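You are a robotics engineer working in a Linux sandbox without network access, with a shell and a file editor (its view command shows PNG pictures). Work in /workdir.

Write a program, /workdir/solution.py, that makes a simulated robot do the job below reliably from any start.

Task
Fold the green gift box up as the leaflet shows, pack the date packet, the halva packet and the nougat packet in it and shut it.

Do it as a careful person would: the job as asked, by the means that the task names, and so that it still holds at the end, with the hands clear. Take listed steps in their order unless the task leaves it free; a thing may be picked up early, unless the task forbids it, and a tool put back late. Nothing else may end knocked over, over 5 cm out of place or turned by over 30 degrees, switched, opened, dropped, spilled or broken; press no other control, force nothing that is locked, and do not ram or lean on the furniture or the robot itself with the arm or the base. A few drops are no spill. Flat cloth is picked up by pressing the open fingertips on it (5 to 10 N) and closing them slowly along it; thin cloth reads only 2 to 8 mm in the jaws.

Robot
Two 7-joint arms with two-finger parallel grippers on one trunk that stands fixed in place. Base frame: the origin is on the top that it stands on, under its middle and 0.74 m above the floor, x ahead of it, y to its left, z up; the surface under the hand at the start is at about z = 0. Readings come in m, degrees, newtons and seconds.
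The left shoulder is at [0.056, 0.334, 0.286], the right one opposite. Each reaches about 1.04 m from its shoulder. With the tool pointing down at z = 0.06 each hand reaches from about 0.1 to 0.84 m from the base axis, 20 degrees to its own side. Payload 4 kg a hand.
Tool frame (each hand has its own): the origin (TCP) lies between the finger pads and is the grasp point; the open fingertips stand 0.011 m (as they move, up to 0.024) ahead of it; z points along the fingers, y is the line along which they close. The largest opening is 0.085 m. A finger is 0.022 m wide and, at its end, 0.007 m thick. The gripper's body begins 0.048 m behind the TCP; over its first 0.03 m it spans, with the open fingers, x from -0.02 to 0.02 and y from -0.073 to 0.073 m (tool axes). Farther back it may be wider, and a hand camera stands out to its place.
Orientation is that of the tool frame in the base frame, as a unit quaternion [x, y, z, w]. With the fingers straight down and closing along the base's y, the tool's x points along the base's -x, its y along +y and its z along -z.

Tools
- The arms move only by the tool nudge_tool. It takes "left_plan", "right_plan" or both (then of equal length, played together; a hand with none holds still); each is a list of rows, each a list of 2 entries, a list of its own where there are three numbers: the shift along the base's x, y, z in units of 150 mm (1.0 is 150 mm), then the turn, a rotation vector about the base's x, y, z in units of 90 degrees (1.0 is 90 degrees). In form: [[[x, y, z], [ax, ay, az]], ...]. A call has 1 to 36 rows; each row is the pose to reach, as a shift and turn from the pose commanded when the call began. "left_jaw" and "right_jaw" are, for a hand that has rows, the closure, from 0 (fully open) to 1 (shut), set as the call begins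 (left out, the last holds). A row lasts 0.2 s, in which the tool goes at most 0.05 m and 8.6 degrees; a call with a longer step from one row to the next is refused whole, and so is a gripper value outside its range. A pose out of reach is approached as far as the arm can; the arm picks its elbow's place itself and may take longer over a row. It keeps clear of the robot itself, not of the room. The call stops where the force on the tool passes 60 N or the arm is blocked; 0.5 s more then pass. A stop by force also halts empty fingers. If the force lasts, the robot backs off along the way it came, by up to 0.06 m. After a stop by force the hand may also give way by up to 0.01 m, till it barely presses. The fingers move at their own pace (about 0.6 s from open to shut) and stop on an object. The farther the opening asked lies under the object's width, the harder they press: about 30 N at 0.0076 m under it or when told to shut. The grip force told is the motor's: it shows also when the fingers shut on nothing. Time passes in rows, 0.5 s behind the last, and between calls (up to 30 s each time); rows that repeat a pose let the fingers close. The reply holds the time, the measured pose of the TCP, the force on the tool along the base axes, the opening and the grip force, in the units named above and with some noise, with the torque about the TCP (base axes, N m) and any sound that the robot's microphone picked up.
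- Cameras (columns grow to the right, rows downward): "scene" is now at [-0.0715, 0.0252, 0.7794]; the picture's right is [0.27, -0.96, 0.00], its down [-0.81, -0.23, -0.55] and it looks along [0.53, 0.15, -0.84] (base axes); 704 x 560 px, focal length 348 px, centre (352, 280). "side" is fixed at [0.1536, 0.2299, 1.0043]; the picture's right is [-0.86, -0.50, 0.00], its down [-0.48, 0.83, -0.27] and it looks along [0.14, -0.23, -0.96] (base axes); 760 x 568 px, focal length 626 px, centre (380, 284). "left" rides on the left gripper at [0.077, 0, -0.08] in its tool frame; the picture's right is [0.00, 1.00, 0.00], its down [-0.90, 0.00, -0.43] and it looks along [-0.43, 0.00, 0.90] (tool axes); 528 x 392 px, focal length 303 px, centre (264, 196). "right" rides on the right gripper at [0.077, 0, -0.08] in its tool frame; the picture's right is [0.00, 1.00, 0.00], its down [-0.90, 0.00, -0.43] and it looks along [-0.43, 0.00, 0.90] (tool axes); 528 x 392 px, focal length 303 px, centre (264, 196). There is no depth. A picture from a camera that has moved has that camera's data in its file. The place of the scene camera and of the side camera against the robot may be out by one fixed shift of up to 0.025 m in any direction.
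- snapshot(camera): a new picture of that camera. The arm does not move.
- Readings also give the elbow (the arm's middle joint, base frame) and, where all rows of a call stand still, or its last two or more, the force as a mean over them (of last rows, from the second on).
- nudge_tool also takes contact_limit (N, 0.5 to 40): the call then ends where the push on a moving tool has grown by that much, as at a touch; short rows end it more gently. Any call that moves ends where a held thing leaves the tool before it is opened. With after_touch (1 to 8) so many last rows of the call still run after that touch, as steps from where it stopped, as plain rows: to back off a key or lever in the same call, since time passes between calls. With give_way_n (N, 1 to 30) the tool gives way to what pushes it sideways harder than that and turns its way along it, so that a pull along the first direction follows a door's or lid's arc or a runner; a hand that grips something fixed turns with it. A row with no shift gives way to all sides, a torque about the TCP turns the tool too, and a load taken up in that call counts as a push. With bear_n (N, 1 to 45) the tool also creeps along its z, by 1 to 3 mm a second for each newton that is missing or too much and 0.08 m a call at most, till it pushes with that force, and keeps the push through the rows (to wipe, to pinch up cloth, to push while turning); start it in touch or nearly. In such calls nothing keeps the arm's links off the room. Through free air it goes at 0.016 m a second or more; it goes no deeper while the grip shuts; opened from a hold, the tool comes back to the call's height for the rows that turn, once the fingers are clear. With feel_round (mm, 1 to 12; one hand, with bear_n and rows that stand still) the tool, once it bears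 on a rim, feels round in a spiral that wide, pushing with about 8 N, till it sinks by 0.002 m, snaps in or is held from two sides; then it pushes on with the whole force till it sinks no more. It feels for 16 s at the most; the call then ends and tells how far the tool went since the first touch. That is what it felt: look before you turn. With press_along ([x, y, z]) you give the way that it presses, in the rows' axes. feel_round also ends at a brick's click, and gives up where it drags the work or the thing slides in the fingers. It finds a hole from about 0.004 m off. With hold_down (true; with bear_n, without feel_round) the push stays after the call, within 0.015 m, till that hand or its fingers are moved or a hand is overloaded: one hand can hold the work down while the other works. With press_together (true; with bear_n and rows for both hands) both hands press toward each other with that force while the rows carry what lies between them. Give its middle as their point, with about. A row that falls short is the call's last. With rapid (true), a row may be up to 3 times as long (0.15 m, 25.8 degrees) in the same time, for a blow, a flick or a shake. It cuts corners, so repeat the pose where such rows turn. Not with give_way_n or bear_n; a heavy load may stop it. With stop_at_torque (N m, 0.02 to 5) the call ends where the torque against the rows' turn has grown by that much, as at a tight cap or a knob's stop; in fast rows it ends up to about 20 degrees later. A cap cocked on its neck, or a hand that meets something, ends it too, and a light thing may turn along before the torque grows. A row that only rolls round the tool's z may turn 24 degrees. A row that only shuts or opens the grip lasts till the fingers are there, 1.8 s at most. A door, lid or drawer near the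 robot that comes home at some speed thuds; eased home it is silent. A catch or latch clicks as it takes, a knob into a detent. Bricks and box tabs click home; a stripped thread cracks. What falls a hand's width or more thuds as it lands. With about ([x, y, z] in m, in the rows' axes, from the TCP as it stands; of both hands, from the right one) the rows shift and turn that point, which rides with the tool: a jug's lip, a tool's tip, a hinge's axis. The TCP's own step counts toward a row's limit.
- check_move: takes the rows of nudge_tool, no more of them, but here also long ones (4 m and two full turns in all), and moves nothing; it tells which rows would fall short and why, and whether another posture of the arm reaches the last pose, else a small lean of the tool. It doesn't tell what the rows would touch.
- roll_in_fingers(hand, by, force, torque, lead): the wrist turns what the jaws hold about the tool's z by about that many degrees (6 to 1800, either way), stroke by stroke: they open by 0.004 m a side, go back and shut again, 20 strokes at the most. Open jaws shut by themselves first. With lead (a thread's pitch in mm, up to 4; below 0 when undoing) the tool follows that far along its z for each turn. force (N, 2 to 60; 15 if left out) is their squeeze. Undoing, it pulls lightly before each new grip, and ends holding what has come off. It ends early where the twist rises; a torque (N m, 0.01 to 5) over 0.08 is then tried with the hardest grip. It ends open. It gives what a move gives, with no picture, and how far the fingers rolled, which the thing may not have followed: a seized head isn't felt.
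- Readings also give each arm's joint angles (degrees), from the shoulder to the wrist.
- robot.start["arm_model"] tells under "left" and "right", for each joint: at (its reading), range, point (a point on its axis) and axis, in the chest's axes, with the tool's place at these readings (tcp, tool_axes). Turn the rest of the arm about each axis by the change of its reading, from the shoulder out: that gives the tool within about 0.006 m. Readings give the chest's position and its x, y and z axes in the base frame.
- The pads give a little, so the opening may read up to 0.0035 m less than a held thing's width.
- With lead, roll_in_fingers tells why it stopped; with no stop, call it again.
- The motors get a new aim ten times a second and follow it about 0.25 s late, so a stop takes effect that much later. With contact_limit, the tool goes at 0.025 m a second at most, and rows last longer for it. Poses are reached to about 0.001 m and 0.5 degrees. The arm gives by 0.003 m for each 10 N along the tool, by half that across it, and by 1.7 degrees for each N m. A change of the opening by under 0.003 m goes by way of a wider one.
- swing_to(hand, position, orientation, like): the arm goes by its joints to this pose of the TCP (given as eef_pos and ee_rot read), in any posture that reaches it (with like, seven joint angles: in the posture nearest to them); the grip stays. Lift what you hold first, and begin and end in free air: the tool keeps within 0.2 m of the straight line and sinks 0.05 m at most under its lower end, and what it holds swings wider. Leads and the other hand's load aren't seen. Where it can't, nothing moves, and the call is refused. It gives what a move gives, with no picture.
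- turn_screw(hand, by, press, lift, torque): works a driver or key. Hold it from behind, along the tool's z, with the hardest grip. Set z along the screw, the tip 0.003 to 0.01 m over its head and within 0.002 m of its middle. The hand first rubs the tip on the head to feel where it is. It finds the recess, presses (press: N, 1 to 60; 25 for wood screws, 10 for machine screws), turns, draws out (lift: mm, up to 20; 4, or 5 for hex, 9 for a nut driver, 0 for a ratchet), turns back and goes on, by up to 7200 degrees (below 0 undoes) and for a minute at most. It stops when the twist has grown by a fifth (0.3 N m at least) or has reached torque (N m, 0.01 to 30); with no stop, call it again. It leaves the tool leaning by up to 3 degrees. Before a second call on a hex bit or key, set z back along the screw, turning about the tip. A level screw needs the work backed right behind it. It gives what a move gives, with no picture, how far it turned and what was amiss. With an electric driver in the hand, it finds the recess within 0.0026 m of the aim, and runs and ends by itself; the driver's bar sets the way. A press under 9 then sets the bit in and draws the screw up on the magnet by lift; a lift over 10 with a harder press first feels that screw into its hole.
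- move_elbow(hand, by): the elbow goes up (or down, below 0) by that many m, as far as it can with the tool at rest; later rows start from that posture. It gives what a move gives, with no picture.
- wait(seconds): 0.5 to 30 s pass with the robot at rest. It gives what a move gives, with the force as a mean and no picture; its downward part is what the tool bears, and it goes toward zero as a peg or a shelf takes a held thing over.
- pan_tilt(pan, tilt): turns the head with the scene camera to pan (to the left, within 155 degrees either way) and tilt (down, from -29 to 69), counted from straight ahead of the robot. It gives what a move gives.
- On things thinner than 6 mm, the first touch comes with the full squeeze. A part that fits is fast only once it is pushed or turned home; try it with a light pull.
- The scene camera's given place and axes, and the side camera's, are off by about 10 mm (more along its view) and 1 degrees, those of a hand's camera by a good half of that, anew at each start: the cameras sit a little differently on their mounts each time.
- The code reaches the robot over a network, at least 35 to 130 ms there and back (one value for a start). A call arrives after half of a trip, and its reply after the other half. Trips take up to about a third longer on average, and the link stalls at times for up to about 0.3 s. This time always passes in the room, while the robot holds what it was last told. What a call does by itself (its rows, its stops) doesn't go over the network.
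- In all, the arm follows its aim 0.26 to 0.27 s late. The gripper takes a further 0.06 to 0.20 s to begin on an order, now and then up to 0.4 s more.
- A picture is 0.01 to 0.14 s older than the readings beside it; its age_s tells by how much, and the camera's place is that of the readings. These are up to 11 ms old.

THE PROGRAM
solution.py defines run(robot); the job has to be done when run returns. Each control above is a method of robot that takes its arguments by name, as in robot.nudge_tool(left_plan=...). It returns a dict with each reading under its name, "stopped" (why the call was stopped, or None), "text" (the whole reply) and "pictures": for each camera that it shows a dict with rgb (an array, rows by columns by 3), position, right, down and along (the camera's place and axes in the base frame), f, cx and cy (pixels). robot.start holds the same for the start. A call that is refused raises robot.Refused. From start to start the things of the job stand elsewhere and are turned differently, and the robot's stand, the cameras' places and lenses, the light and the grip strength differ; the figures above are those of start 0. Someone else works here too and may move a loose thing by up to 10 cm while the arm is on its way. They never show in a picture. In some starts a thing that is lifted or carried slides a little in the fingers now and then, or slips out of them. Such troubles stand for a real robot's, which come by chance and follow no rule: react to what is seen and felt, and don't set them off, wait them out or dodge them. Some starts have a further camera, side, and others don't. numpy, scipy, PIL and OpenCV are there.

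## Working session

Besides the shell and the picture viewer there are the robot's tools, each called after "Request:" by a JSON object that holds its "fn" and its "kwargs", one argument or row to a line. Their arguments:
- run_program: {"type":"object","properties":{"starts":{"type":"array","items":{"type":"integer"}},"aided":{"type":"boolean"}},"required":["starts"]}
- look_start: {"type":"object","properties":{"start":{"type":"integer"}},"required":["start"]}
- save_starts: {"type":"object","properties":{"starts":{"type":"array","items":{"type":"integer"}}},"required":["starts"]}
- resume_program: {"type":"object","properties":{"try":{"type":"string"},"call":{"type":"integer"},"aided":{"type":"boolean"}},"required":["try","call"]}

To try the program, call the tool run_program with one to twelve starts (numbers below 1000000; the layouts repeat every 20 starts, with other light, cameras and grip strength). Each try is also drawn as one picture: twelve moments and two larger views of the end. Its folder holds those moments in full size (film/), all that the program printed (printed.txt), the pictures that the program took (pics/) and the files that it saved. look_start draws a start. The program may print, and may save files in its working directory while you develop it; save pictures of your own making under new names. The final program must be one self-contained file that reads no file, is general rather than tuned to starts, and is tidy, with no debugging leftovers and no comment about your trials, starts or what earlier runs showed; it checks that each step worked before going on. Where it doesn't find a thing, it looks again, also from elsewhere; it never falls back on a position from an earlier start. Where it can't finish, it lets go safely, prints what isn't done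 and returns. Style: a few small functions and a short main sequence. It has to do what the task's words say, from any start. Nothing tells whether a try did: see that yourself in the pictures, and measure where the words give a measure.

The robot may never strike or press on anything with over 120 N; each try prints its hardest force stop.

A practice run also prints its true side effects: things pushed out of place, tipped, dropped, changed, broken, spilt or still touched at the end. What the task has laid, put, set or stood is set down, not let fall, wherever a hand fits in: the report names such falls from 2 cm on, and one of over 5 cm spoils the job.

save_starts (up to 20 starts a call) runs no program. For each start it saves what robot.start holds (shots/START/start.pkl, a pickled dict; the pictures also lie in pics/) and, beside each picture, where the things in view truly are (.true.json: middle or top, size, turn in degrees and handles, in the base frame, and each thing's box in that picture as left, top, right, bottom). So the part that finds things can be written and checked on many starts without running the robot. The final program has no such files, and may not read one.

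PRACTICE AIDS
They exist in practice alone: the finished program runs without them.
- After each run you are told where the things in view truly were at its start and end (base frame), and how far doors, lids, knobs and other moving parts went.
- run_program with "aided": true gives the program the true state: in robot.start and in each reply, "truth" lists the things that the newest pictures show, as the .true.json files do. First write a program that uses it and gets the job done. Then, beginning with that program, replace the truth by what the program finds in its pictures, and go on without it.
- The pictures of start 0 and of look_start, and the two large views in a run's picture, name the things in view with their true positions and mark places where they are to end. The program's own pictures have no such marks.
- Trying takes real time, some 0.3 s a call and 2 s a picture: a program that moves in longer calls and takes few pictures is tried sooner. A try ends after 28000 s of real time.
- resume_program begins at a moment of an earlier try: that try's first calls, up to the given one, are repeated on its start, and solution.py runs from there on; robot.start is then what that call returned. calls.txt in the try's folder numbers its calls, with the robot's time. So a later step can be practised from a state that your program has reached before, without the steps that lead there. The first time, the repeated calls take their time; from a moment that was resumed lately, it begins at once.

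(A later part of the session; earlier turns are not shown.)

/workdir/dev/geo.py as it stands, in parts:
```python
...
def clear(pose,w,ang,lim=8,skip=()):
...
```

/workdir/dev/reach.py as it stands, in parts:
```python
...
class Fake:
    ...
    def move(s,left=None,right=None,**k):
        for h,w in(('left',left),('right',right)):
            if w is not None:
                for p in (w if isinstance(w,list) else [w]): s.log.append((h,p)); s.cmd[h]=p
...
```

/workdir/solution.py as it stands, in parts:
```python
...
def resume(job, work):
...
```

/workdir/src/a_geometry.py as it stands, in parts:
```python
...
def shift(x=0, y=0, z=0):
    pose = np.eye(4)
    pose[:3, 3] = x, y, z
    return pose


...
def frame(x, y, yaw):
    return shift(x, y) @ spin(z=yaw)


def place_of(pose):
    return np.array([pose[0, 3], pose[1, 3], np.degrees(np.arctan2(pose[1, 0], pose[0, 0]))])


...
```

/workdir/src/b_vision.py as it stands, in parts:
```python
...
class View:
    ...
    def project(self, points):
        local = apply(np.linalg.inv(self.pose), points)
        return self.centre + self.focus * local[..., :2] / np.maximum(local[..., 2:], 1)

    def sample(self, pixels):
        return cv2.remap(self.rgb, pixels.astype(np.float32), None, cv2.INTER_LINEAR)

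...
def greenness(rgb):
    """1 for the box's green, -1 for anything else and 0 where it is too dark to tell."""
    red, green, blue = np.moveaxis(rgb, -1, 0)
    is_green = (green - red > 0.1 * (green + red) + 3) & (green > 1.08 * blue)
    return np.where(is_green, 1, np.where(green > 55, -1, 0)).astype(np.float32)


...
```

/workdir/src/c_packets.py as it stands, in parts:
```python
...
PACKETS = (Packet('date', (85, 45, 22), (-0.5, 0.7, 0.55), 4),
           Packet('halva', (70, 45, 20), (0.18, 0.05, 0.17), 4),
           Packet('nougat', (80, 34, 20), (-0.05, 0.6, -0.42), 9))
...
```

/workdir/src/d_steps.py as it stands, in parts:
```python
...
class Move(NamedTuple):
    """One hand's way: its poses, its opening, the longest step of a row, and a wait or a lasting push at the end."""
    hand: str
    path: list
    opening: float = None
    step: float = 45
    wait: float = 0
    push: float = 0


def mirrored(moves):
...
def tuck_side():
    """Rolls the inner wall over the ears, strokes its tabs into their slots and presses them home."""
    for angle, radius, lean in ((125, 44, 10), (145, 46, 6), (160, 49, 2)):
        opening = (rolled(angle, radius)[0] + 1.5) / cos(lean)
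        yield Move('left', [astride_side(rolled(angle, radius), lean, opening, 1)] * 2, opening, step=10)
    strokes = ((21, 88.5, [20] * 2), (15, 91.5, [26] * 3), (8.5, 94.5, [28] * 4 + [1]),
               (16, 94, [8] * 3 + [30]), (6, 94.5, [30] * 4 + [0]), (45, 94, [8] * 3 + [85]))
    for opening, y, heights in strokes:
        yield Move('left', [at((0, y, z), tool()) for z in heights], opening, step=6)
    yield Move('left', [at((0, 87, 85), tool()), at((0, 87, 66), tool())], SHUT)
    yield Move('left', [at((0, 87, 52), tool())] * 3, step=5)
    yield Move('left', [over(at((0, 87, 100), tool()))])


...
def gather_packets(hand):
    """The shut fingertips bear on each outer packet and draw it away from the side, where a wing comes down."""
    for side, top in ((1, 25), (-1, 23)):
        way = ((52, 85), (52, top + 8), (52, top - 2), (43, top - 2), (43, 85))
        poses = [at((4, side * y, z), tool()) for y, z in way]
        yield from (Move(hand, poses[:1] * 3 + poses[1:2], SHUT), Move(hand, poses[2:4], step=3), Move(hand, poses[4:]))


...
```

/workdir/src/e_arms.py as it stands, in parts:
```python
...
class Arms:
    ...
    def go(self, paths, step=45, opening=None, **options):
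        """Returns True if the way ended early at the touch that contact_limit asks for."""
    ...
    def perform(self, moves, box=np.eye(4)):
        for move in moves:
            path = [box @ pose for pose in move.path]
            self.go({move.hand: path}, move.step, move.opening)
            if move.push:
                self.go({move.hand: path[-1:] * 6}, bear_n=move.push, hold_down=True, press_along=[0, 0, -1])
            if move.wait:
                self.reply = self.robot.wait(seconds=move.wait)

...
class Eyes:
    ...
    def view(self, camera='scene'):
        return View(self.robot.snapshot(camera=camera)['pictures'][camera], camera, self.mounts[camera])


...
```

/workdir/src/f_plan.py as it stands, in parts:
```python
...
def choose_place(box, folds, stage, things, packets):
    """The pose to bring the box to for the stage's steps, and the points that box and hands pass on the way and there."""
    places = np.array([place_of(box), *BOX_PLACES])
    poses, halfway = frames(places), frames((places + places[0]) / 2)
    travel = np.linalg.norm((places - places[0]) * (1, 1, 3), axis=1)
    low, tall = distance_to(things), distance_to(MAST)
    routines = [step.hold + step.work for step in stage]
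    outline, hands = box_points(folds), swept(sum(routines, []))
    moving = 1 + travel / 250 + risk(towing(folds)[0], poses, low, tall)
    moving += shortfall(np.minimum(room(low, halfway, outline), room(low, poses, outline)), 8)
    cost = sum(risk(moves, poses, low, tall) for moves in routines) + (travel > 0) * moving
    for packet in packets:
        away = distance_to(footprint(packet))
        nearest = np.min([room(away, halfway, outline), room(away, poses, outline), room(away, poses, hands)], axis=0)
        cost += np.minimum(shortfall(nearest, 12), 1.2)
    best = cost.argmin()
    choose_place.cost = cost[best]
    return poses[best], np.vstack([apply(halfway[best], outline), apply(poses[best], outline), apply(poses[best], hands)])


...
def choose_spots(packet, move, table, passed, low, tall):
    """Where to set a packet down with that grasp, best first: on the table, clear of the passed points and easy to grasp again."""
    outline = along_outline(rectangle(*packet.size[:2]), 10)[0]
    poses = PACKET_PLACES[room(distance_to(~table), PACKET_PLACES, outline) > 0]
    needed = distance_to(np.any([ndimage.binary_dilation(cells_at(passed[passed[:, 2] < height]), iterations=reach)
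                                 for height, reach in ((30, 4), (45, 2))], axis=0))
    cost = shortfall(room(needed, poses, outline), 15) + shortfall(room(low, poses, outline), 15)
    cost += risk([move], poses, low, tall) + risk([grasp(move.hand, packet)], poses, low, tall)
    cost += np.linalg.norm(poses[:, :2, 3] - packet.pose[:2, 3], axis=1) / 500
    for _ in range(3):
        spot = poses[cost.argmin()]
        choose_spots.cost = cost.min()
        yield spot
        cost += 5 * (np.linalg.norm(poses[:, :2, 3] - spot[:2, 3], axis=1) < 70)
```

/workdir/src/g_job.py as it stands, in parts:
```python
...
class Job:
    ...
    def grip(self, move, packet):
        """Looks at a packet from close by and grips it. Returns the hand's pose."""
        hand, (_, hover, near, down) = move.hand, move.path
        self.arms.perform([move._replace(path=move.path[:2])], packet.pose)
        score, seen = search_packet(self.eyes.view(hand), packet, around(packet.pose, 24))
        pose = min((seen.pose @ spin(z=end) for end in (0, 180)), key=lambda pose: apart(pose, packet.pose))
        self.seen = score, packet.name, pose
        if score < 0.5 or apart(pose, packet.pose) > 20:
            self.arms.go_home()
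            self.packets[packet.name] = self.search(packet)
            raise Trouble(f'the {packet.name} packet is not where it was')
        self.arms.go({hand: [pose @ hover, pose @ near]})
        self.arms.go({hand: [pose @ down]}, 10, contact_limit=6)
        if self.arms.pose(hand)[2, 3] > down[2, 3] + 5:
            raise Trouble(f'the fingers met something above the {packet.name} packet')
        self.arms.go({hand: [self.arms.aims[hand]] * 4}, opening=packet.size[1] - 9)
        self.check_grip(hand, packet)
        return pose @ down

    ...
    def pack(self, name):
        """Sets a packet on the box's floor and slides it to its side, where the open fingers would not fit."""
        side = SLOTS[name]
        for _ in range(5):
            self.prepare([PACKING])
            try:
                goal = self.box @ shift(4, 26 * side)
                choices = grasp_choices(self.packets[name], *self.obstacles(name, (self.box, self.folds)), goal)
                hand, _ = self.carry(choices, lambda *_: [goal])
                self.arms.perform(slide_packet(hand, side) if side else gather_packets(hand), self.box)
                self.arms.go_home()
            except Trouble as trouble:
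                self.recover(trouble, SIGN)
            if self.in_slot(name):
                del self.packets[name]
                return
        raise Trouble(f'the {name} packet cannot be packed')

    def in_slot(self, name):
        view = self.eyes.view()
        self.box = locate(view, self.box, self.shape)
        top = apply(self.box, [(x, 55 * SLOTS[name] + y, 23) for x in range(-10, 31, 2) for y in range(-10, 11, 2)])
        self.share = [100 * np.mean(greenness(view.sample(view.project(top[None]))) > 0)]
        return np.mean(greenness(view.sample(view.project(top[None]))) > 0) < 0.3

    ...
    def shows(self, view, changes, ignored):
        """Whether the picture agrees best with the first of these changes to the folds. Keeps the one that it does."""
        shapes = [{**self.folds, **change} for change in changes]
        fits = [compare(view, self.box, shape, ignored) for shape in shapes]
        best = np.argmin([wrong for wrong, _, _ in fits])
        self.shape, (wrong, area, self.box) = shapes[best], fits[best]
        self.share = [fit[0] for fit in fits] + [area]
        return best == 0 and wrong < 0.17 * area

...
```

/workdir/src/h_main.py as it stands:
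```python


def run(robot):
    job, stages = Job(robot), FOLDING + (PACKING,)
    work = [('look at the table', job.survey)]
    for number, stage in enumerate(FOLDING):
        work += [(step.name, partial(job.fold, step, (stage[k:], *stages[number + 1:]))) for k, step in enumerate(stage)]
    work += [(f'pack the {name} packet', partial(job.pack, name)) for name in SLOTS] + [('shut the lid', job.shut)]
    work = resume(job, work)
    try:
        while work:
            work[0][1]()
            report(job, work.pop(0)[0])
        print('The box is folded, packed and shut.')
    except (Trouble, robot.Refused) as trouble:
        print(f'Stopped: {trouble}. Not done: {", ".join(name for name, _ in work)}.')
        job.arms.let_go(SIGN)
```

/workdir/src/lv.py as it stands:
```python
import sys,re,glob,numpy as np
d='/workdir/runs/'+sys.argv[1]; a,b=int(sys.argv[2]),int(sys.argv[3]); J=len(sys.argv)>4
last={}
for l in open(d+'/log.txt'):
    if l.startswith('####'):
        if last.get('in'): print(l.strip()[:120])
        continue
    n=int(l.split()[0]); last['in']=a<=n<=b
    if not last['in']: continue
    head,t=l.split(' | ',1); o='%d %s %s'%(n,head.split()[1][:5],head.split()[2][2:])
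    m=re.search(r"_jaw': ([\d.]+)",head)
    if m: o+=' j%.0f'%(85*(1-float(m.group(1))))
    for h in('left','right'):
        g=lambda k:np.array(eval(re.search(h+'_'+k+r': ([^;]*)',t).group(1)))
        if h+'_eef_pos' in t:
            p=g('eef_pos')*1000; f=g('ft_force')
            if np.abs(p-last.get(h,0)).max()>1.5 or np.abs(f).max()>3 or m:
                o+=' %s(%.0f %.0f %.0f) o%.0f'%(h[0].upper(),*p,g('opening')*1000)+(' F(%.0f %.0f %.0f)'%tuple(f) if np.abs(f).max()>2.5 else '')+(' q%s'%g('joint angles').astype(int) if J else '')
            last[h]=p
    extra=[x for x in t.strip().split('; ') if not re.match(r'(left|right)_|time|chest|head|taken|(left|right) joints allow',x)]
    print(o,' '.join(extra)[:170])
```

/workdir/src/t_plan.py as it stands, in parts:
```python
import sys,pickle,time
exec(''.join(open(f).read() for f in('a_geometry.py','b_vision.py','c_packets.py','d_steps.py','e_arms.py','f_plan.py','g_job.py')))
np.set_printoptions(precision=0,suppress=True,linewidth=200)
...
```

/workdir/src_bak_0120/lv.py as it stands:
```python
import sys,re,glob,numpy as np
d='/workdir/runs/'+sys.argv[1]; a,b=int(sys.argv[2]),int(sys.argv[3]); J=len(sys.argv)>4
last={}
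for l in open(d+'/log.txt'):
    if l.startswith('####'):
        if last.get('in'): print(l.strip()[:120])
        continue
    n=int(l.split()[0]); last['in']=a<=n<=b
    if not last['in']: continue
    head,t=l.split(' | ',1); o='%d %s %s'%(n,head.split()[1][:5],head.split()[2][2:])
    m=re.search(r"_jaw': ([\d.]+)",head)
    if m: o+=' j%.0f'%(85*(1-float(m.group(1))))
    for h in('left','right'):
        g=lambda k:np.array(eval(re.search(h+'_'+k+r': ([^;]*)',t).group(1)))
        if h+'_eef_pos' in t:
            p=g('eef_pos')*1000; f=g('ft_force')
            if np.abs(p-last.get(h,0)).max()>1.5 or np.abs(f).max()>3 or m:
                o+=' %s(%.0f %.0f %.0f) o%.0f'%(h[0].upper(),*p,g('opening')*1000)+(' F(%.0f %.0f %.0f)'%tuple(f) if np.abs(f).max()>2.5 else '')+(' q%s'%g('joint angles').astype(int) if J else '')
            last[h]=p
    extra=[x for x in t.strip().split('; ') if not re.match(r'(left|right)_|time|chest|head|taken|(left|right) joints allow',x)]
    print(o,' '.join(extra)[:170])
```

```bash
cd /workdir/src; python3 lv.py 070_start71 325 402; ls ../runs/070_start71 ../runs/070_start71/film | head -50
```

```text
325 check None every row is in reach
326 nudge 795.9 j67 L(444 329 146) o67 R(330 -250 250) o40 
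327 snaps None 
328 nudge 797.3 L(448 330 60) o67 
329 nudge 799.3 L(448 329 26) o67 
330 nudge 801.0 j36 L(448 329 26) o45 R(330 -250 250) o40 
#### grip date left 0.86 (1.0 1.0 0.0)
331 nudge 802.4 L(449 330 117) o45 
332 nudge 803.1 L(445 328 116) o45 
333 nudge 804.7 L(369 344 116) o45 
334 nudge 806.5 L(355 217 117) o45 
335 nudge 808.2 L(341 91 115) o45 
336 nudge 809.0 
337 nudge 813.4 L(340 90 29) o45 stopped in row 10 (left hand): the force on the tool changed by as much as was asked the commanded pose now lies on the row's line, as far along as the tool got
338 nudge 814.9 j50 L(340 90 29) o50 R(330 -250 250) o40 
339 nudge 816.7 L(341 91 117) o50 
340 nudge 818.0 j4 L(333 51 110) o4 R(330 -250 250) o40 
341 nudge 819.8 L(333 52 33) o4 
342 nudge 822.4 L(338 76 32) o4 
343 nudge 823.3 L(337 75 109) o4 
344 nudge 824.7 L(338 75 245) o4 
345 nudge 829.1 L(350 521 250) o4 
346 swing 830.4 
347 swing 831.8 
348 snaps None 
349 snaps None 
#### 349 t832 pack the date packet: (332 67 -12) e(-0.5 -1.8 1.0)  (0) c4 d(6 55 -179)
350 snaps None 
351 check None every row is in reach
352 nudge 838.6 j67 L(350 520 250) o4 R(87 183 213) o67 
353 nudge 839.6 j67 L(350 520 250) o4 R(90 182 145) o67 
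354 snaps None 
355 nudge 840.9 R(86 181 61) o67 
356 nudge 842.8 R(87 181 26) o67 
357 nudge 844.6 j36 L(350 520 250) o4 R(86 180 26) o45 
#### grip halva right 0.75 (0.7 0.2 0.0)
358 nudge 846.0 R(86 180 116) o45 
359 nudge 847.3 R(180 183 115) o45 
360 nudge 848.9 R(254 111 116) o45 
361 nudge 850.5 R(330 42 116) o45 
362 nudge 851.2 
363 nudge 855.6 R(329 41 29) o45 stopped in row 10 (right hand): the force on the tool changed by as much as was asked the commanded pose now lies on the row's line, as far along as the tool got
364 nudge 857.0 j50 L(350 520 250) o4 R(329 41 29) o50 
365 nudge 858.7 R(331 41 115) o50 
366 nudge 860.1 j4 L(350 520 250) o4 R(338 80 109) o3 
367 nudge 861.9 R(340 79 33) o3 
368 nudge 864.4 R(334 55 32) o4 
369 nudge 865.4 R(334 58 109) o4 
370 nudge 866.8 R(335 58 245) o4 
371 nudge 870.5 R(330 -251 249) o4 
372 swing 871.3 
373 swing 872.5 
374 snaps None 
375 snaps None 
#### 375 t872 pack the halva packet: (332 67 -12) e(-0.3 -1.7 1.0)  (0) c4 d(6 55 -179) h(3 -51 -3)
376 snaps None 
377 check None every row is in reach
378 nudge 879.4 j56 L(71 -116 154) o56 R(331 -250 250) o4 
379 snaps None 
380 nudge 881.2 L(71 -117 69) o56 
381 nudge 883.2 L(70 -117 32) o56 
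382 nudge 884.9 j25 L(70 -117 33) o34 R(330 -250 250) o4 
#### grip nougat left 0.90 (0.4 -0.3 0.0)
383 nudge 886.3 L(70 -116 124) o34 
384 nudge 887.9 L(182 -115 121) o34 
385 nudge 889.4 L(259 -25 122) o34 
386 nudge 891.0 L(335 66 121) o34 
387 nudge 891.7 
388 nudge 896.1 L(335 66 35) o34 stopped in row 10 (left hand): the force on the tool changed by as much as was asked the commanded pose now lies on the row's line, as far along as the tool got
389 nudge 897.7 j39 L(335 66 35) o39 R(330 -250 250) o4 
390 nudge 899.5 L(336 64 123) o39 
391 nudge 901.4 j4 L(347 116 57) o4 R(330 -250 250) o4 
392 nudge 903.4 L(346 108 49) o3 F(1 4 6) 
393 nudge 904.3 L(347 108 110) o4 
394 nudge 906.3 j4 L(327 14 54) o4 R(330 -250 250) o4 
395 nudge 908.3 L(327 21 47) o2 F(-1 -1 5) 
396 nudge 909.2 L(327 24 108) o4 
397 nudge 910.6 L(327 24 246) o4 
398 nudge 915.1 L(350 519 249) o4 
399 swing 921.3 L(350 521 250) o4 
400 swing 922.4 
401 snaps None 
402 snaps None 
#### 402 t922 pack the nougat packet: (332 66 -12) e(-0.7 -1.1 0.9)  (0) c4 d(6 61 180) h(3 -52 -1) n(5 1 -1)
../runs/070_start71:
calls.txt
film
film.png
log.txt
pics
printed.txt
solution.py
state_027.pkl
state_087.pkl
state_115.pkl
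state_146.pkl
state_182.pkl
state_211.pkl
state_250.pkl
state_276.pkl
state_304.pkl
state_323.pkl
state_349.pkl
state_375.pkl
state_402.pkl
state_445.pkl

../runs/070_start71/film:
00_0s.png
01_94s.png
02_213s.png
03_381s.png
04_480s.png
05_577s.png
06_704s.png
07_766s.png
08_832s.png
09_873s.png
10_923s.png
11_1016s.png
```

```bash
cd /workdir/src; cat /tmp/ed.py; cp -r /workdir/src /workdir/src_bak_0640
cat > /tmp/e1.py <<'EOF'
exec(open('/tmp/ed.py').read())
import re
def rep(f, a, b):
    s = open(f).read(); assert s.count(a) == 1, (f, a, s.count(a)); open(f, 'w').write(s.replace(a, b))
rep('f_plan.py', "    choose_place.cost = cost[best]\n", "")
rep('f_plan.py', "        choose_spots.cost = cost.min()\n", "")
rep('g_job.py', "        self.seen = score, packet.name, pose\n", "")
rep('g_job.py', "        self.share = [100 * np.mean(greenness(view.sample(view.project(top[None]))) > 0)]\n", "")
rep('g_job.py', "        self.share = [fit[0] for fit in fits] + [area]\n", "")
rep('h_main.py', "    work = resume(job, work)\n", "")
rep('h_main.py', "            report(job, work.pop(0)[0])\n", "            del work[0]\n")
rep('g_job.py', "goal = self.box @ shift(4, 26 * side)", "goal = self.box @ shift(4, 26 * side if side else -3)")
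rep('d_steps.py', "way = ((52, 85), (52, top + 8), (52, top - 2), (43, top - 2), (43, 85))", "way = ((52, 85), (52, top + 8), (52, top - 2), (39, top - 2), (39, 85))")
rep('d_steps.py', '''    """One hand's way: its poses, its opening, the longest step of a row, and a wait or a lasting push at the end."""''',
    '''    """One hand's way: its poses, its opening, the longest step of a row, a wait or a lasting push at the end, and a force that ends it."""''')
rep('d_steps.py', "    push: float = 0\n", "    push: float = 0\n    limit: float = None\n")
rep('d_steps.py', "for z in heights], opening, step=6)", "for z in heights], opening, step=6, limit=40 if opening < 10 else None)")
rep('e_arms.py', "            self.go({move.hand: path}, move.step, move.opening)\n",
    "            self.go({move.hand: path}, move.step, move.opening, **{'contact_limit': move.limit} if move.limit else {})\n")
EOF
python3 /tmp/e1.py
cat > z_dev.py <<'EOF'


import pickle
TRUTH = {}
PREV = {}
LOG = []
SHARE = []
class Spy:
    def __init__(s, robot):
        s._r = robot; s.start = robot.start; s.Refused = robot.Refused; s.n = 0; s.t = 0; s.note(robot.start)
    def note(s, r):
        for t in r.get('truth') or []: TRUTH[t['name']] = t
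        s.t = r.get('time', s.t); s.last = r
    def __getattr__(s, k):
        f = getattr(s._r, k)
        def g(**a):
            r = f(**a); s.n += 1
            if isinstance(r, dict):
                s.note(r)
                LOG.append('%d %s t=%s %s | %s' % (s.n, k, r.get('time'), {q: v for q, v in a.items() if 'plan' not in q}, r['text'].replace('\n', '; ')))
            return r
        return g
def truebox():
    t = TRUTH['green gift box']; return frame(t['centre'][0]*1000, t['centre'][1]*1000, t['yaw']+90)
def truepacket(name):
    t = TRUTH[name + ' packet']; return shift(z=t['centre'][2]*1000) @ frame(t['centre'][0]*1000, t['centre'][1]*1000, t['yaw'])
def angles():
    A = {''.join(w[0] for w in k[15:].split()): t['now'] for k, t in TRUTH.items() if 'now' in t and k.startswith('green')}
    d = {k: v for k, v in A.items() if abs(v-PREV.get(k, 0)) > 2.5}; PREV.update(d)
    return ' '.join('%s=%.0f' % kv for kv in sorted(d.items()))
def f1(a): return '(' + ' '.join('%.1f' % v for v in a) + ')'
def f0(a): return '(' + ' '.join('%.0f' % v for v in a) + ')'
def err(box): return f1(place_of(np.linalg.inv(box) @ truebox())) if 'green gift box' in TRUTH else ''
def keep(name, thing): pickle.dump(thing, open(name+'.pkl', 'wb'))
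def note(*a):
    LOG.append('#### ' + ' '.join(map(str, a))); open('log.txt', 'w').write('\n'.join(LOG))
_compare = compare
def compare(*a):
    r = _compare(*a); SHARE.append(100 * r[0] / max(r[1], 1)); return r
def report(job, name):
    r = job.arms.robot; extra = ''
    if name.startswith('pack') and TRUTH:
        job.eyes.view(); extra = ' '.join(p.name[0] + f0(place_of(np.linalg.inv(truebox()) @ truepacket(p.name))) for p in PACKETS if p.name not in job.packets)
    line = '%d t%.0f %s: %s e%s %s %s c%d %s' % (r.n, r.t, name.replace('fold the ', ''), f0(place_of(job.box)), err(job.box), angles(), f0(SHARE), job.arms.clicks, extra)
    SHARE.clear(); note(line)
    if name.startswith("shut") or name.endswith(("left side", "flap", "nougat")): print(line)
    keep('state_%03d' % r.n, {k: v for k, v in job.__dict__.items() if k in ('box', 'folds', 'shape', 'centres', 'things', 'table', 'other_green', 'set_aside')} | dict(mounts=job.eyes.mounts, packets={k: p.pose for k, p in job.packets.items()}))
def traced(name):
    f = getattr(Job, name)
    def g(job, *a):
        n = job.arms.robot.n; r = f(job, *a)
        if name in ('survey', 'fold', 'pack', 'shut'):
            report(job, a[0].name if name == 'fold' else ' '.join((name, *a))); return r
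        if name == 'move_box': line = 'tow %s' % f0(place_of(a[0]))
        if name == 'move_packet': line = 'aside %s %s' % (a[0], f0(place_of(job.packets[a[0]].pose)))
        if name == 'search': line = 'search %s %s' % (a[0].name, f0(place_of(r.pose)))
        if name == 'grip': line = 'grip %s %s' % (a[1].name, a[0].hand)
        if name == 'recover': line = 'recovered'
        if name == 'attempt': line = 'attempt'
        if name in ('search', 'move_packet'): print('  %d %s' % (n, line))
        note(line); return r
    setattr(Job, name, g)
for _n in ('move_box', 'move_packet', 'search', 'grip', 'recover', 'survey', 'fold', 'pack', 'shut', 'attempt'): traced(_n)
_run = run
def run(robot):
    try: _run(Spy(robot))
    finally: note('end')
EOF
./mk.sh z_dev.py && cd .. && python3 -c "import solution" && awk 'length>130' src/[a-h]_*.py | wc -l
```

```text
def sub(f,a,b,n=1):
    s=open(f).read(); assert s.count(a)>=1,(f,a); assert n!=1 or s.count(a)==1,(f,a,s.count(a)); open(f,'w').write(s.replace(a,b))
def cut(f,a,b,new):
    s=open(f).read(); i=s.index(a); j=s.index(b,i) if b else len(s); open(f,'w').write(s[:i]+new+s[j:])
13
```

Request:
{"fn": "run_program", "kwargs": {
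  "starts": [114,117,109,110,100,101]
}}

```text
start 114: the program ran to its end; ended at 47 s after 19 calls; force stops 0; side effects: none; picture: runs/071_start114/film.png
truly, at the start (base frame, m): green gift box middle [0.325, 0.358, 0.002], turned -116.0 degrees; date packet middle [0.579, 0.53, 0.011], turned -105.0 degrees; green gift box inside top [0.329, 0.356, 0.003], turned -116.0 degrees; halva packet middle [0.445, 0.074, 0.01], turned -142.0 degrees; nougat packet middle [0.064, 0.185, 0.01], turned 134.0 degrees; tea glass middle [0.42, -0.08, 0.038], turned 0.0 degrees; wooden handle bar middle [0.335, 0.0, 0.007], turned 0.0 degrees; tea glass middle [0.5, -0.085, 0.038], turned 0.0 degrees; brass thumb nut middle [0.495, -0.005, 0.007], turned 0.0 degrees; green gift box left wall top middle [0.396, 0.501, 0.002], turned to 0.0 degrees (shut 90.0, open 0.0); green gift box left outer wall middle [0.382, 0.472, 0.002], turned to -0.0 degrees (shut 90.0, open 0.0); green gift box left inner wall middle [0.411, 0.53, 0.002], turned to 0.0 degrees (shut 90.0, open 0.0); tea glass middle [0.422, -0.16, 0.038], turned 0.0 degrees; green gift box left back ear middle [0.457, 0.428, 0.002], turned to 0.0 degrees (shut 90.0, open 0.0); green gift box right lid wing middle [0.434, 0.183, 0.002], turned to 0.0 degrees (shut 90.0, open 0.0); green gift box left front ear middle [0.301, 0.505, 0.002], turned to -0.0 degrees (shut 90.0, open 0.0)
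truly, at the end (base frame, m): green gift box middle [0.325, 0.358, 0.002], turned -116.0 degrees; date packet middle [0.579, 0.53, 0.011], turned -105.0 degrees; green gift box inside top [0.329, 0.356, 0.003], turned -116.0 degrees; halva packet middle [0.445, 0.074, 0.01], turned -142.0 degrees; nougat packet middle [0.064, 0.185, 0.01], turned 134.0 degrees; green gift box left wall top middle [0.396, 0.501, 0.002], turned to 0.0 degrees (shut 90.0, open 0.0); green gift box left front ear middle [0.301, 0.505, 0.002], turned to -0.0 degrees (shut 90.0, open 0.0); green gift box left outer wall middle [0.382, 0.472, 0.002], turned to -0.0 degrees (shut 90.0, open 0.0); green gift box left inner wall middle [0.411, 0.53, 0.002], turned to 0.0 degrees (shut 90.0, open 0.0); green gift box back wall middle [0.404, 0.319, 0.002], turned to -0.0 degrees (shut 90.0, open 0.0); green gift box right back ear middle [0.349, 0.211, 0.002], turned to 0.0 degrees (shut 90.0, open 0.0); green gift box left back ear middle [0.457, 0.428, 0.002], turned to 0.0 degrees (shut 90.0, open 0.0); green gift box right outer wall middle [0.268, 0.244, 0.002], turned to -0.0 degrees (shut 90.0, open 0.0); green gift box right lid wing middle [0.434, 0.183, 0.002], turned to 0.0 degrees (shut 90.0, open 0.0); green gift box front wall middle [0.247, 0.397, 0.002], turned to 0.0 degrees (shut 90.0, open 0.0); green gift box lid middle [0.481, 0.28, 0.002], turned to -0.0 degrees (shut 90.0, open 0.0)
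truly, parts that move: green gift box left wall top turns from 90 (shut) to 0 (open) degrees: 0 at the start, 0 to 0 on the way, 0 at the end; green gift box left outer wall turns from 90 (shut) to 0 (open) degrees: -0 at the start, -0 to -0 on the way, -0 at the end; green gift box left inner wall turns from 90 (shut) to 0 (open) degrees: 0 at the start, 0 to 0 on the way, 0 at the end; green gift box left back ear turns from 90 (shut) to 0 (open) degrees: 0 at the start, 0 to 0 on the way, 0 at the end; green gift box right lid wing turns from 90 (shut) to 0 (open) degrees: 0 at the start, 0 to 0 on the way, 0 at the end; green gift box left front ear turns from 90 (shut) to 0 (open) degrees: -0 at the start, -0 to -0 on the way, -0 at the end; green gift box back wall turns from 90 (shut) to 0 (open) degrees: -0 at the start, -0 to -0 on the way, -0 at the end; green gift box left lid wing turns from 90 (shut) to 0 (open) degrees: 0 at the start, 0 to 0 on the way, 0 at the end
Stopped: a hand cannot get where it should. Not done: look at the table, raise the front wall, raise the back wall, fold the left ears in, fold the right ears in, fold the right side, fold the left side, fold the left wing, fold the right wing, fold the flap, pack the date packet, pack the halva packet, pack the nougat packet, shut the lid.

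start 117: the program ran to its end; ended at 1092 s after 469 calls; force stops 0; side effects: none; picture: runs/071_start117/film.png
truly, at the start (base frame, m): green gift box middle [0.266, 0.274, 0.002], turned -114.0 degrees; date packet middle [0.45, 0.43, 0.011], turned 69.0 degrees; green gift box inside top [0.27, 0.272, 0.003], turned -114.0 degrees; halva packet middle [0.461, 0.016, 0.01], turned -36.0 degrees; nougat packet middle [0.211, -0.045, 0.01], turned 178.0 degrees; green gift box right lid wing middle [0.383, 0.103, 0.002], turned to 0.0 degrees (shut 90.0, open 0.0); green gift box right back ear middle [0.296, 0.128, 0.002], turned to 0.0 degrees (shut 90.0, open 0.0); green gift box lid middle [0.426, 0.203, 0.002], turned to -0.0 degrees (shut 90.0, open 0.0); green gift box tuck flap middle [0.501, 0.169, 0.002], turned to -0.0 degrees (shut 90.0, open 0.0); green gift box back wall middle [0.347, 0.238, 0.002], turned to -0.0 degrees (shut 90.0, open 0.0); brass thumb nut middle [0.445, -0.105, 0.007], turned 0.0 degrees; wooden handle bar middle [0.285, -0.1, 0.007], turned 0.0 degrees; green gift box right wall top middle [0.201, 0.128, 0.002], turned to 0.0 degrees (shut 90.0, open 0.0); green gift box right outer wall middle [0.214, 0.158, 0.002], turned to -0.0 degrees (shut 90.0, open 0.0); green gift box right inner wall middle [0.188, 0.099, 0.002], turned to 0.0 degrees (shut 90.0, open 0.0); tea glass middle [0.37, -0.18, 0.038], turned 0.0 degrees
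truly, at the end (base frame, m): green gift box middle [0.312, 0.122, 0.002], turned -101.0 degrees; date packet middle [0.329, 0.176, 0.014], turned -10.0 degrees; green gift box inside top [0.316, 0.121, 0.003], turned -101.0 degrees; halva packet middle [0.307, 0.068, 0.013], turned 169.0 degrees; nougat packet middle [0.317, 0.119, 0.013], turned 169.0 degrees; tea glass middle [0.372, -0.26, 0.038], turned 0.0 degrees; tea glass middle [0.37, -0.18, 0.038], turned 0.0 degrees; tea glass middle [0.37, -0.34, 0.038], turned 0.0 degrees; tea glass middle [0.452, -0.265, 0.038], turned 0.0 degrees; tea glass middle [0.45, -0.185, 0.038], turned 0.0 degrees; wooden tea carrier middle [0.24, -0.305, 0.065], turned -90.0 degrees; tea glass middle [0.45, -0.345, 0.038], turned 0.0 degrees; wooden handle bar middle [0.285, -0.1, 0.007], turned 0.0 degrees; tea infuser middle [0.45, -0.427, 0.039], turned 0.0 degrees; brass thumb nut middle [0.445, -0.105, 0.007], turned 0.0 degrees; green gift box right wall top middle [0.294, 0.028, 0.06], turned to 86.5 degrees (shut 90.0, open 0.0)
truly, parts that move: green gift box right lid wing turns from 90 (shut) to 0 (open) degrees: 0 at the start, -0.2 to 154.8 on the way, 91.8 at the end; green gift box right back ear turns from 90 (shut) to 0 (open) degrees: 0 at the start, -53.1 to 158 on the way, 89.5 at the end; green gift box lid turns from 90 (shut) to 0 (open) degrees: -0 at the start, -73.9 to 97.5 on the way, 97.5 at the end; green gift box tuck flap turns from 90 (shut) to 0 (open) degrees: -0 at the start, -0 to 113.4 on the way, 81.3 at the end; green gift box back wall turns from 90 (shut) to 0 (open) degrees: -0 at the start, -0 to 153.2 on the way, 84.8 at the end; green gift box right wall top turns from 90 (shut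) to 0 (open) degrees: 0 at the start, 0 to 99 on the way, 86.5 at the end; green gift box right outer wall turns from 90 (shut) to 0 (open) degrees: -0 at the start, -0 to 90.4 on the way, 89.5 at the end; green gift box right inner wall turns from 90 (shut) to 0 (open) degrees: 0 at the start, 0 to 97.7 on the way, 92.8 at the end
  28 aside date (110 -100 0)
  47 aside halva (90 80 -90)
  66 aside nougat (170 -20 -60)
265 t689 left side: (393 201 -18) e  (0 6 10) c4 
355 t890 flap: (313 123 -11) e  (3 4 5) c4 
the date packet is not in the fingers; trying again
446 t1046 pack nougat: (313 124 -12) e  () c4 
469 t1092 shut: (310 123 -11) e  (1 5 11 30 36 39 31 40) c4 
The box is folded, packed and shut.

start 109: the program ran to its end; ended at 1040 s after 433 calls; force stops 0; side effects: none; picture: runs/071_start109/film.png
truly, at the start (base frame, m): green gift box middle [0.291, 0.194, 0.002], turned -72.0 degrees; date packet middle [0.494, 0.411, 0.011], turned 22.0 degrees; green gift box inside top [0.295, 0.196, 0.003], turned -72.0 degrees; halva packet middle [0.083, 0.083, 0.01], turned 96.0 degrees; nougat packet middle [0.276, -0.046, 0.01], turned -14.0 degrees; green gift box right wall top middle [0.341, 0.043, 0.002], turned to 0.0 degrees (shut 90.0, open 0.0); green gift box right inner wall middle [0.352, 0.013, 0.002], turned to 0.0 degrees (shut 90.0, open 0.0); green gift box right outer wall middle [0.331, 0.074, 0.002], turned to -0.0 degrees (shut 90.0, open 0.0); green gift box right back ear middle [0.411, 0.107, 0.002], turned to 0.0 degrees (shut 90.0, open 0.0); green gift box right front ear middle [0.247, 0.052, 0.002], turned to -0.0 degrees (shut 90.0, open 0.0); wooden handle bar middle [0.335, -0.1, 0.007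], turned 0.0 degrees; green gift box right lid wing middle [0.492, 0.147, 0.002], turned to 0.0 degrees (shut 90.0, open 0.0); green gift box back wall middle [0.374, 0.222, 0.002], turned to -0.0 degrees (shut 90.0, open 0.0); brass thumb nut middle [0.495, -0.105, 0.007], turned 0.0 degrees; tea glass middle [0.42, -0.18, 0.038], turned 0.0 degrees; green gift box front wall middle [0.208, 0.167, 0.002], turned to 0.0 degrees (shut 90.0, open 0.0)
truly, at the end (base frame, m): green gift box middle [0.362, 0.104, 0.002], turned -108.0 degrees; date packet middle [0.385, 0.155, 0.014], turned -17.0 degrees; green gift box inside top [0.366, 0.102, 0.003], turned -108.0 degrees; halva packet middle [0.352, 0.055, 0.013], turned 161.0 degrees; nougat packet middle [0.368, 0.101, 0.013], turned 161.0 degrees; tea glass middle [0.422, -0.26, 0.038], turned 0.0 degrees; tea glass middle [0.42, -0.18, 0.038], turned 0.0 degrees; wooden tea carrier middle [0.29, -0.305, 0.065], turned -90.0 degrees; tea glass middle [0.42, -0.34, 0.038], turned 0.0 degrees; tea glass middle [0.502, -0.265, 0.038], turned 0.0 degrees; tea glass middle [0.5, -0.185, 0.038], turned 0.0 degrees; wooden handle bar middle [0.335, -0.1, 0.007], turned 0.0 degrees; tea glass middle [0.5, -0.345, 0.038], turned 0.0 degrees; green gift box right wall top middle [0.332, 0.013, 0.06], turned to 85.7 degrees (shut 90.0, open 0.0); tea infuser middle [0.5, -0.427, 0.039], turned 0.0 degrees; brass thumb nut middle [0.495, -0.105, 0.007], turned 0.0 degrees
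truly, parts that move: green gift box right wall top turns from 90 (shut) to 0 (open) degrees: 0 at the start, 0 to 99.2 on the way, 85.7 at the end; green gift box right inner wall turns from 90 (shut) to 0 (open) degrees: 0 at the start, 0 to 99.2 on the way, 93.6 at the end; green gift box right outer wall turns from 90 (shut) to 0 (open) degrees: -0 at the start, -0 to 90.4 on the way, 89.5 at the end; green gift box right back ear turns from 90 (shut) to 0 (open) degrees: 0 at the start, -50.4 to 157.9 on the way, 89.5 at the end; green gift box right front ear turns from 90 (shut) to 0 (open) degrees: -0 at the start, -51.4 to 154 on the way, 89.5 at the end; green gift box right lid wing turns from 90 (shut) to 0 (open) degrees: 0 at the start, -0.2 to 154 on the way, 89.4 at the end; green gift box back wall turns from 90 (shut) to 0 (open) degrees: -0 at the start, -0 to 152.4 on the way, 84.7 at the end; green gift box front wall turns from 90 (shut) to 0 (open) degrees: 0 at the start, 0 to 152.7 on the way, 90.3 at the end
  28 aside date (170 0 -60)
  47 aside nougat (150 -100 0)
  66 aside halva (90 80 -150)
245 t656 left side: (424 185 -9) e  (1 6 10) c4 
336 t864 flap: (364 105 -19) e  (2 4 5) c4 
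410 t992 pack nougat: (364 105 -19) e  () c4 
433 t1040 shut: (360 104 -18) e  (2 5 12 30 36 40 32 40) c4 
The box is folded, packed and shut.

start 110: the program ran to its end; ended at 492 s after 166 calls; force stops 1, the hardest at 60 N; side effects: none; picture: runs/071_start110/film.png
truly, at the start (base frame, m): green gift box middle [0.25, 0.214, 0.002], turned -110.0 degrees; date packet middle [0.534, 0.384, 0.011], turned 102.0 degrees; green gift box inside top [0.254, 0.212, 0.003], turned -110.0 degrees; halva packet middle [0.413, -0.046, 0.01], turned -104.0 degrees; nougat packet middle [0.153, -0.043, 0.01], turned 163.0 degrees; green gift box right lid wing middle [0.379, 0.053, 0.002], turned to 0.0 degrees (shut 90.0, open 0.0); green gift box right back ear middle [0.291, 0.071, 0.002], turned to 0.0 degrees (shut 90.0, open 0.0); brass thumb nut middle [0.445, -0.155, 0.007], turned 0.0 degrees; green gift box left inner wall middle [0.314, 0.394, 0.002], turned to 0.0 degrees (shut 90.0, open 0.0); wooden handle bar middle [0.285, -0.15, 0.007], turned 0.0 degrees; green gift box lid middle [0.414, 0.155, 0.002], turned to -0.0 degrees (shut 90.0, open 0.0); tea glass middle [0.37, -0.23, 0.038], turned 0.0 degrees; green gift box tuck flap middle [0.492, 0.128, 0.002], turned to -0.0 degrees (shut 90.0, open 0.0); tea glass middle [0.45, -0.235, 0.038], turned 0.0 degrees; green gift box right wall top middle [0.196, 0.063, 0.002], turned to 0.0 degrees (shut 90.0, open 0.0); green gift box right inner wall middle [0.186, 0.033, 0.002], turned to 0.0 degrees (shut 90.0, open 0.0)
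truly, at the end (base frame, m): green gift box middle [0.358, 0.103, 0.002], turned -115.0 degrees; date packet middle [0.534, 0.384, 0.011], turned 102.0 degrees; green gift box inside top [0.362, 0.101, 0.003], turned -115.0 degrees; halva packet middle [0.422, -0.052, 0.01], turned -114.0 degrees; nougat packet middle [0.153, -0.043, 0.01], turned 163.0 degrees; tea glass middle [0.37, -0.23, 0.038], turned 0.0 degrees; tea glass middle [0.372, -0.31, 0.038], turned 0.0 degrees; tea glass middle [0.45, -0.235, 0.038], turned 0.0 degrees; tea glass middle [0.452, -0.315, 0.038], turned 0.0 degrees; tea glass middle [0.37, -0.39, 0.038], turned 0.0 degrees; wooden handle bar middle [0.285, -0.15, 0.007], turned 0.0 degrees; wooden tea carrier middle [0.24, -0.355, 0.065], turned -90.0 degrees; green gift box right lid wing middle [0.437, -0.055, 0.078], turned to -0.0 degrees (shut 90.0, open 0.0); brass thumb nut middle [0.445, -0.155, 0.007], turned 0.0 degrees; tea glass middle [0.45, -0.395, 0.038], turned 0.0 degrees; green gift box right inner wall middle [0.275, -0.07, 0.002], turned to -0.1 degrees (shut 90.0, open 0.0)
truly, parts that move: green gift box right lid wing turns from 90 (shut) to 0 (open) degrees: 0 at the start, -0.2 to 0 on the way, -0 at the end; green gift box right back ear turns from 90 (shut) to 0 (open) degrees: 0 at the start, 0 to 0.2 on the way, 0.1 at the end; green gift box left inner wall turns from 90 (shut) to 0 (open) degrees: 0 at the start, -0.1 to 0 on the way, -0.1 at the end; green gift box lid turns from 90 (shut) to 0 (open) degrees: -0 at the start, -0.1 to 52.2 on the way, 35.2 at the end; green gift box tuck flap turns from 90 (shut) to 0 (open) degrees: -0 at the start, -0.9 to 4.6 on the way, 0.1 at the end; green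 gift box right wall top turns from 90 (shut) to 0 (open) degrees: 0 at the start, -0.1 to 0 on the way, -0.1 at the end; green gift box right inner wall turns from 90 (shut) to 0 (open) degrees: 0 at the start, -0.1 to 0 on the way, -0.1 at the end; green gift box left wall top turns from 90 (shut) to 0 (open) degrees: 0 at the start, -0.1 to 0 on the way, -0 at the end
stopped in row 20 (right hand): the force on the tool passed its limit at 60 N (the readings are from after the stop); the commanded pose is now the measured one; trying again
Stopped: the card does not stay folded. Not done: fold the left ears in, fold the right ears in, fold the right side, fold the left side, fold the left wing, fold the right wing, fold the flap, pack the date packet, pack the halva packet, pack the nougat packet, shut the lid.

start 100: the program ran to its end; ended at 941 s after 395 calls; force stops 0; side effects: none; picture: runs/071_start100/film.png
truly, at the start (base frame, m): green gift box middle [0.296, 0.107, 0.002], turned -93.0 degrees; date packet middle [0.484, 0.315, 0.011], turned 0.0 degrees; green gift box inside top [0.3, 0.107, 0.003], turned -93.0 degrees; halva packet middle [0.55, -0.092, 0.01], turned -25.0 degrees; nougat packet middle [0.166, -0.127, 0.01], turned -169.0 degrees; green gift box right lid wing middle [0.466, -0.01, 0.002], turned to 0.0 degrees (shut 90.0, open 0.0); brass thumb nut middle [0.495, -0.205, 0.007], turned 0.0 degrees; green gift box right back ear middle [0.376, -0.018, 0.002], turned to 0.0 degrees (shut 90.0, open 0.0); tea glass middle [0.42, -0.28, 0.038], turned 0.0 degrees; wooden handle bar middle [0.335, -0.2, 0.007], turned 0.0 degrees; tea glass middle [0.5, -0.285, 0.038], turned 0.0 degrees; green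 gift box left lid wing middle [0.477, 0.206, 0.002], turned to 0.0 degrees (shut 90.0, open 0.0); green gift box right inner wall middle [0.286, -0.084, 0.002], turned to 0.0 degrees (shut 90.0, open 0.0); green gift box right wall top middle [0.287, -0.053, 0.002], turned to 0.0 degrees (shut 90.0, open 0.0); green gift box left back ear middle [0.388, 0.223, 0.002], turned to 0.0 degrees (shut 90.0, open 0.0); green gift box right outer wall middle [0.289, -0.02, 0.002], turned to -0.0 degrees (shut 90.0, open 0.0)
truly, at the end (base frame, m): green gift box middle [0.344, 0.096, 0.002], turned -108.0 degrees; date packet middle [0.367, 0.148, 0.014], turned -17.0 degrees; green gift box inside top [0.348, 0.095, 0.003], turned -108.0 degrees; halva packet middle [0.333, 0.048, 0.013], turned -18.0 degrees; nougat packet middle [0.349, 0.094, 0.013], turned 161.0 degrees; tea glass middle [0.42, -0.28, 0.038], turned 0.0 degrees; wooden handle bar middle [0.335, -0.2, 0.007], turned 0.0 degrees; tea glass middle [0.422, -0.36, 0.038], turned 0.0 degrees; tea glass middle [0.5, -0.285, 0.038], turned 0.0 degrees; wooden tea carrier middle [0.29, -0.405, 0.065], turned -90.0 degrees; brass thumb nut middle [0.495, -0.205, 0.007], turned 0.0 degrees; tea glass middle [0.502, -0.365, 0.038], turned 0.0 degrees; tea glass middle [0.42, -0.44, 0.038], turned 0.0 degrees; green gift box right wall top middle [0.314, 0.006, 0.06], turned to 88.9 degrees (shut 90.0, open 0.0); green gift box right back ear middle [0.348, -0.005, 0.032], turned to 89.5 degrees (shut 90.0, open 0.0); green gift box right outer wall middle [0.313, 0.003, 0.031], turned to 89.5 degrees (shut 90.0, open 0.0)
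truly, parts that move: green gift box right lid wing turns from 90 (shut) to 0 (open) degrees: 0 at the start, -0.5 to 156.9 on the way, 92.9 at the end; green gift box right back ear turns from 90 (shut) to 0 (open) degrees: 0 at the start, -49.5 to 156.9 on the way, 89.5 at the end; green gift box left lid wing turns from 90 (shut) to 0 (open) degrees: 0 at the start, -0.3 to 159.4 on the way, 94.8 at the end; green gift box right inner wall turns from 90 (shut) to 0 (open) degrees: 0 at the start, 0 to 94.5 on the way, 90.4 at the end; green gift box right wall top turns from 90 (shut) to 0 (open) degrees: 0 at the start, 0 to 98.6 on the way, 88.9 at the end; green gift box left back ear turns from 90 (shut) to 0 (open) degrees: 0 at the start, -49.5 to 155.9 on the way, 89.5 at the end; green gift box right outer wall turns from 90 (shut) to 0 (open) degrees: -0 at the start, -0 to 90.4 on the way, 89.5 at the end; green gift box left inner wall turns from 90 (shut) to 0 (open) degrees: 0 at the start, 0 to 98.2 on the way, 88.4 at the end
215 t581 left side: (349 84 -10) e  (1 7 13) c4 
287 t744 flap: (349 91 -12) e  (1 5 5) c4 
363 t876 pack nougat: (350 90 -12) e  () c4 
395 t941 shut: (344 98 -18) e  (2 5 11 31 37 40 33 41) c4 
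The box is folded, packed and shut.

start 101: the program ran to its end; ended at 939 s after 405 calls; force stops 0; side effects: none; picture: runs/071_start101/film.png
truly, at the start (base frame, m): green gift box middle [0.323, 0.088, 0.002], turned -105.0 degrees; date packet middle [0.493, 0.333, 0.011], turned -161.0 degrees; green gift box inside top [0.327, 0.087, 0.003], turned -105.0 degrees; halva packet middle [0.557, -0.116, 0.01], turned 10.0 degrees; nougat packet middle [0.146, -0.096, 0.01], turned 105.0 degrees; green gift box left inner wall middle [0.373, 0.273, 0.002], turned to 0.0 degrees (shut 90.0, open 0.0); green gift box left wall top middle [0.365, 0.243, 0.002], turned to 0.0 degrees (shut 90.0, open 0.0); green gift box left back ear middle [0.438, 0.183, 0.002], turned to 0.0 degrees (shut 90.0, open 0.0); green gift box left outer wall middle [0.356, 0.211, 0.002], turned to -0.0 degrees (shut 90.0, open 0.0); green gift box left lid wing middle [0.521, 0.147, 0.002], turned to 0.0 degrees (shut 90.0, open 0.0); green gift box left front ear middle [0.271, 0.227, 0.002], turned to -0.0 degrees (shut 90.0, open 0.0); green gift box right lid wing middle [0.465, -0.062, 0.002], turned to 0.0 degrees (shut 90.0, open 0.0); green gift box back wall middle [0.408, 0.065, 0.002], turned to -0.0 degrees (shut 90.0, open 0.0); green gift box right back ear middle [0.376, -0.051, 0.002], turned to 0.0 degrees (shut 90.0, open 0.0); green gift box lid middle [0.492, 0.043, 0.002], turned to -0.0 degrees (shut 90.0, open 0.0); brass thumb nut middle [0.495, -0.205, 0.007], turned 0.0 degrees
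truly, at the end (base frame, m): green gift box middle [0.343, 0.094, 0.002], turned -108.0 degrees; date packet middle [0.368, 0.148, 0.014], turned 163.0 degrees; green gift box inside top [0.347, 0.093, 0.003], turned -108.0 degrees; halva packet middle [0.331, 0.041, 0.013], turned -19.0 degrees; nougat packet middle [0.35, 0.092, 0.013], turned 161.0 degrees; tea glass middle [0.42, -0.28, 0.038], turned 0.0 degrees; wooden handle bar middle [0.335, -0.2, 0.007], turned 0.0 degrees; tea glass middle [0.422, -0.36, 0.038], turned 0.0 degrees; tea glass middle [0.5, -0.285, 0.038], turned 0.0 degrees; wooden tea carrier middle [0.29, -0.405, 0.065], turned -90.0 degrees; brass thumb nut middle [0.495, -0.205, 0.007], turned 0.0 degrees; tea glass middle [0.502, -0.365, 0.038], turned 0.0 degrees; tea glass middle [0.42, -0.44, 0.038], turned 0.0 degrees; green gift box right wall top middle [0.314, 0.004, 0.06], turned to 89.4 degrees (shut 90.0, open 0.0); green gift box right back ear middle [0.348, -0.007, 0.031], turned to 89.5 degrees (shut 90.0, open 0.0); green gift box right outer wall middle [0.313, 0.001, 0.031], turned to 89.5 degrees (shut 90.0, open 0.0)
truly, parts that move: green gift box left inner wall turns from 90 (shut) to 0 (open) degrees: 0 at the start, 0 to 98.1 on the way, 88.5 at the end; green gift box left wall top turns from 90 (shut) to 0 (open) degrees: 0 at the start, 0 to 98.3 on the way, 90.8 at the end; green gift box left back ear turns from 90 (shut) to 0 (open) degrees: 0 at the start, -51.8 to 155.5 on the way, 89.5 at the end; green gift box left outer wall turns from 90 (shut) to 0 (open) degrees: -0 at the start, -0 to 90.4 on the way, 89.5 at the end; green gift box left lid wing turns from 90 (shut) to 0 (open) degrees: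 0 at the start, -0.4 to 157 on the way, 93.1 at the end; green gift box left front ear turns from 90 (shut) to 0 (open) degrees: -0 at the start, -55.3 to 152.5 on the way, 89.5 at the end; green gift box right lid wing turns from 90 (shut) to 0 (open) degrees: 0 at the start, -0.1 to 155.9 on the way, 92.5 at the end; green gift box back wall turns from 90 (shut) to 0 (open) degrees: -0 at the start, -0 to 152.8 on the way, 84.8 at the end
209 t558 left side: (350 103 -10) e  (0 7 12) c4 
281 t721 flap: (351 111 -13) e  (0 3 3) c4 
the date packet is not in the fingers; trying again
373 t877 pack nougat: (351 111 -13) e  () c4 
405 t939 shut: (343 97 -18) e  (2 5 11 30 37 40 32 43) c4 
The box is folded, packed and shut.
```

```bash
cd /workdir/src; python3 lv.py 071_start114 1 19 q; grep "####" ../runs/071_start110/log.txt
```

```text
1 nudge 0.9 L(399 488 302) o85 q[   0   10   30   97   -5   73 -148] R(375 30 272) o86 q[ 47  24  -1  81   0  74 130] 
2 nudge 3.0 L(350 519 250) o85 q[  -5    9   32  108   -5   63 -139] R(331 -247 250) o86 q[ 22   0   6 117   0  62 163] 
3 swing 14.7 
4 swing 22.2 R(330 -250 250) o86 q[ 21   0   5 117   0  62  29] 
5 snaps None 
6 nudge 27.1 j85 L(436 399 270) o85 q[-11  12  -1  99   0  67 -35] R(330 -250 250) o86 q[ 21   0   5 117   0  62  29] 
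7 snaps None 
8 nudge 30.2 j85 L(436 397 269) o85 q[-21  13 -13  99   3  68  52] R(330 -250 250) o86 q[ 21   0   5 117   0  62  29] 
9 snaps None 
10 nudge 33.4 j85 L(435 398 270) o85 q[-34  14 -30  98   7  68 137] R(330 -250 250) o86 q[ 21   0   5 117   0  62  29] 
11 snaps None 
12 nudge 34.3 
13 nudge 37.3 L(350 519 250) o85 q[-41   9  -9 107   1  63  76] 
14 swing 38.2 
15 swing 39.5 
16 nudge 43.2 j85 L(350 520 250) o85 q[-41   9  -9 107   1  63  77] R(372 270 270) o86 q[  63   65   23    2  -22  112 -106] right hand out of reach, approached as far as the arm can: row 12 (row 12: joint 4 at its end (1 is at the shoulder) short by 0.006 m and 1.0 degrees)
17 nudge 44.7 j85 L(351 519 269) o85 q[-41   8  -9 105   1  66  77] R(372 270 271) o86 q[  63   65   23    2  -22  112 -106] 
18 nudge 45.9 j85 L(351 519 248) o85 q[-41   9  -9 107   1  63  76] R(371 270 271) o86 q[  63   64   23    2  -22  112 -106] 
19 nudge 47.4 j85 L(351 519 249) o85 q[-41   9  -9 107   1  63  76] R(371 269 275) o86 q[  63   64   23    2  -22  112 -106] right hand out of reach, approached as far as the arm can: row 4 (row 4: joint 4 at its end (1 is at the shoulder) short by 0.015 m and 0.0 degrees)
#### end
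#### 27 t58 survey: (250 213 -19) e  () c0 
#### tow (255 160 18)
#### attempt
#### 57 t160 raise the front wall: (249 167 13) e  (1 9 17) c0 
#### recovered
#### attempt
#### 81 t228 raise the back wall: (212 160 12) e  (5 5 11) c0 
#### tow (360 100 -27)
#### attempt
#### tow (360 100 -27)
#### attempt
#### attempt
#### end
```

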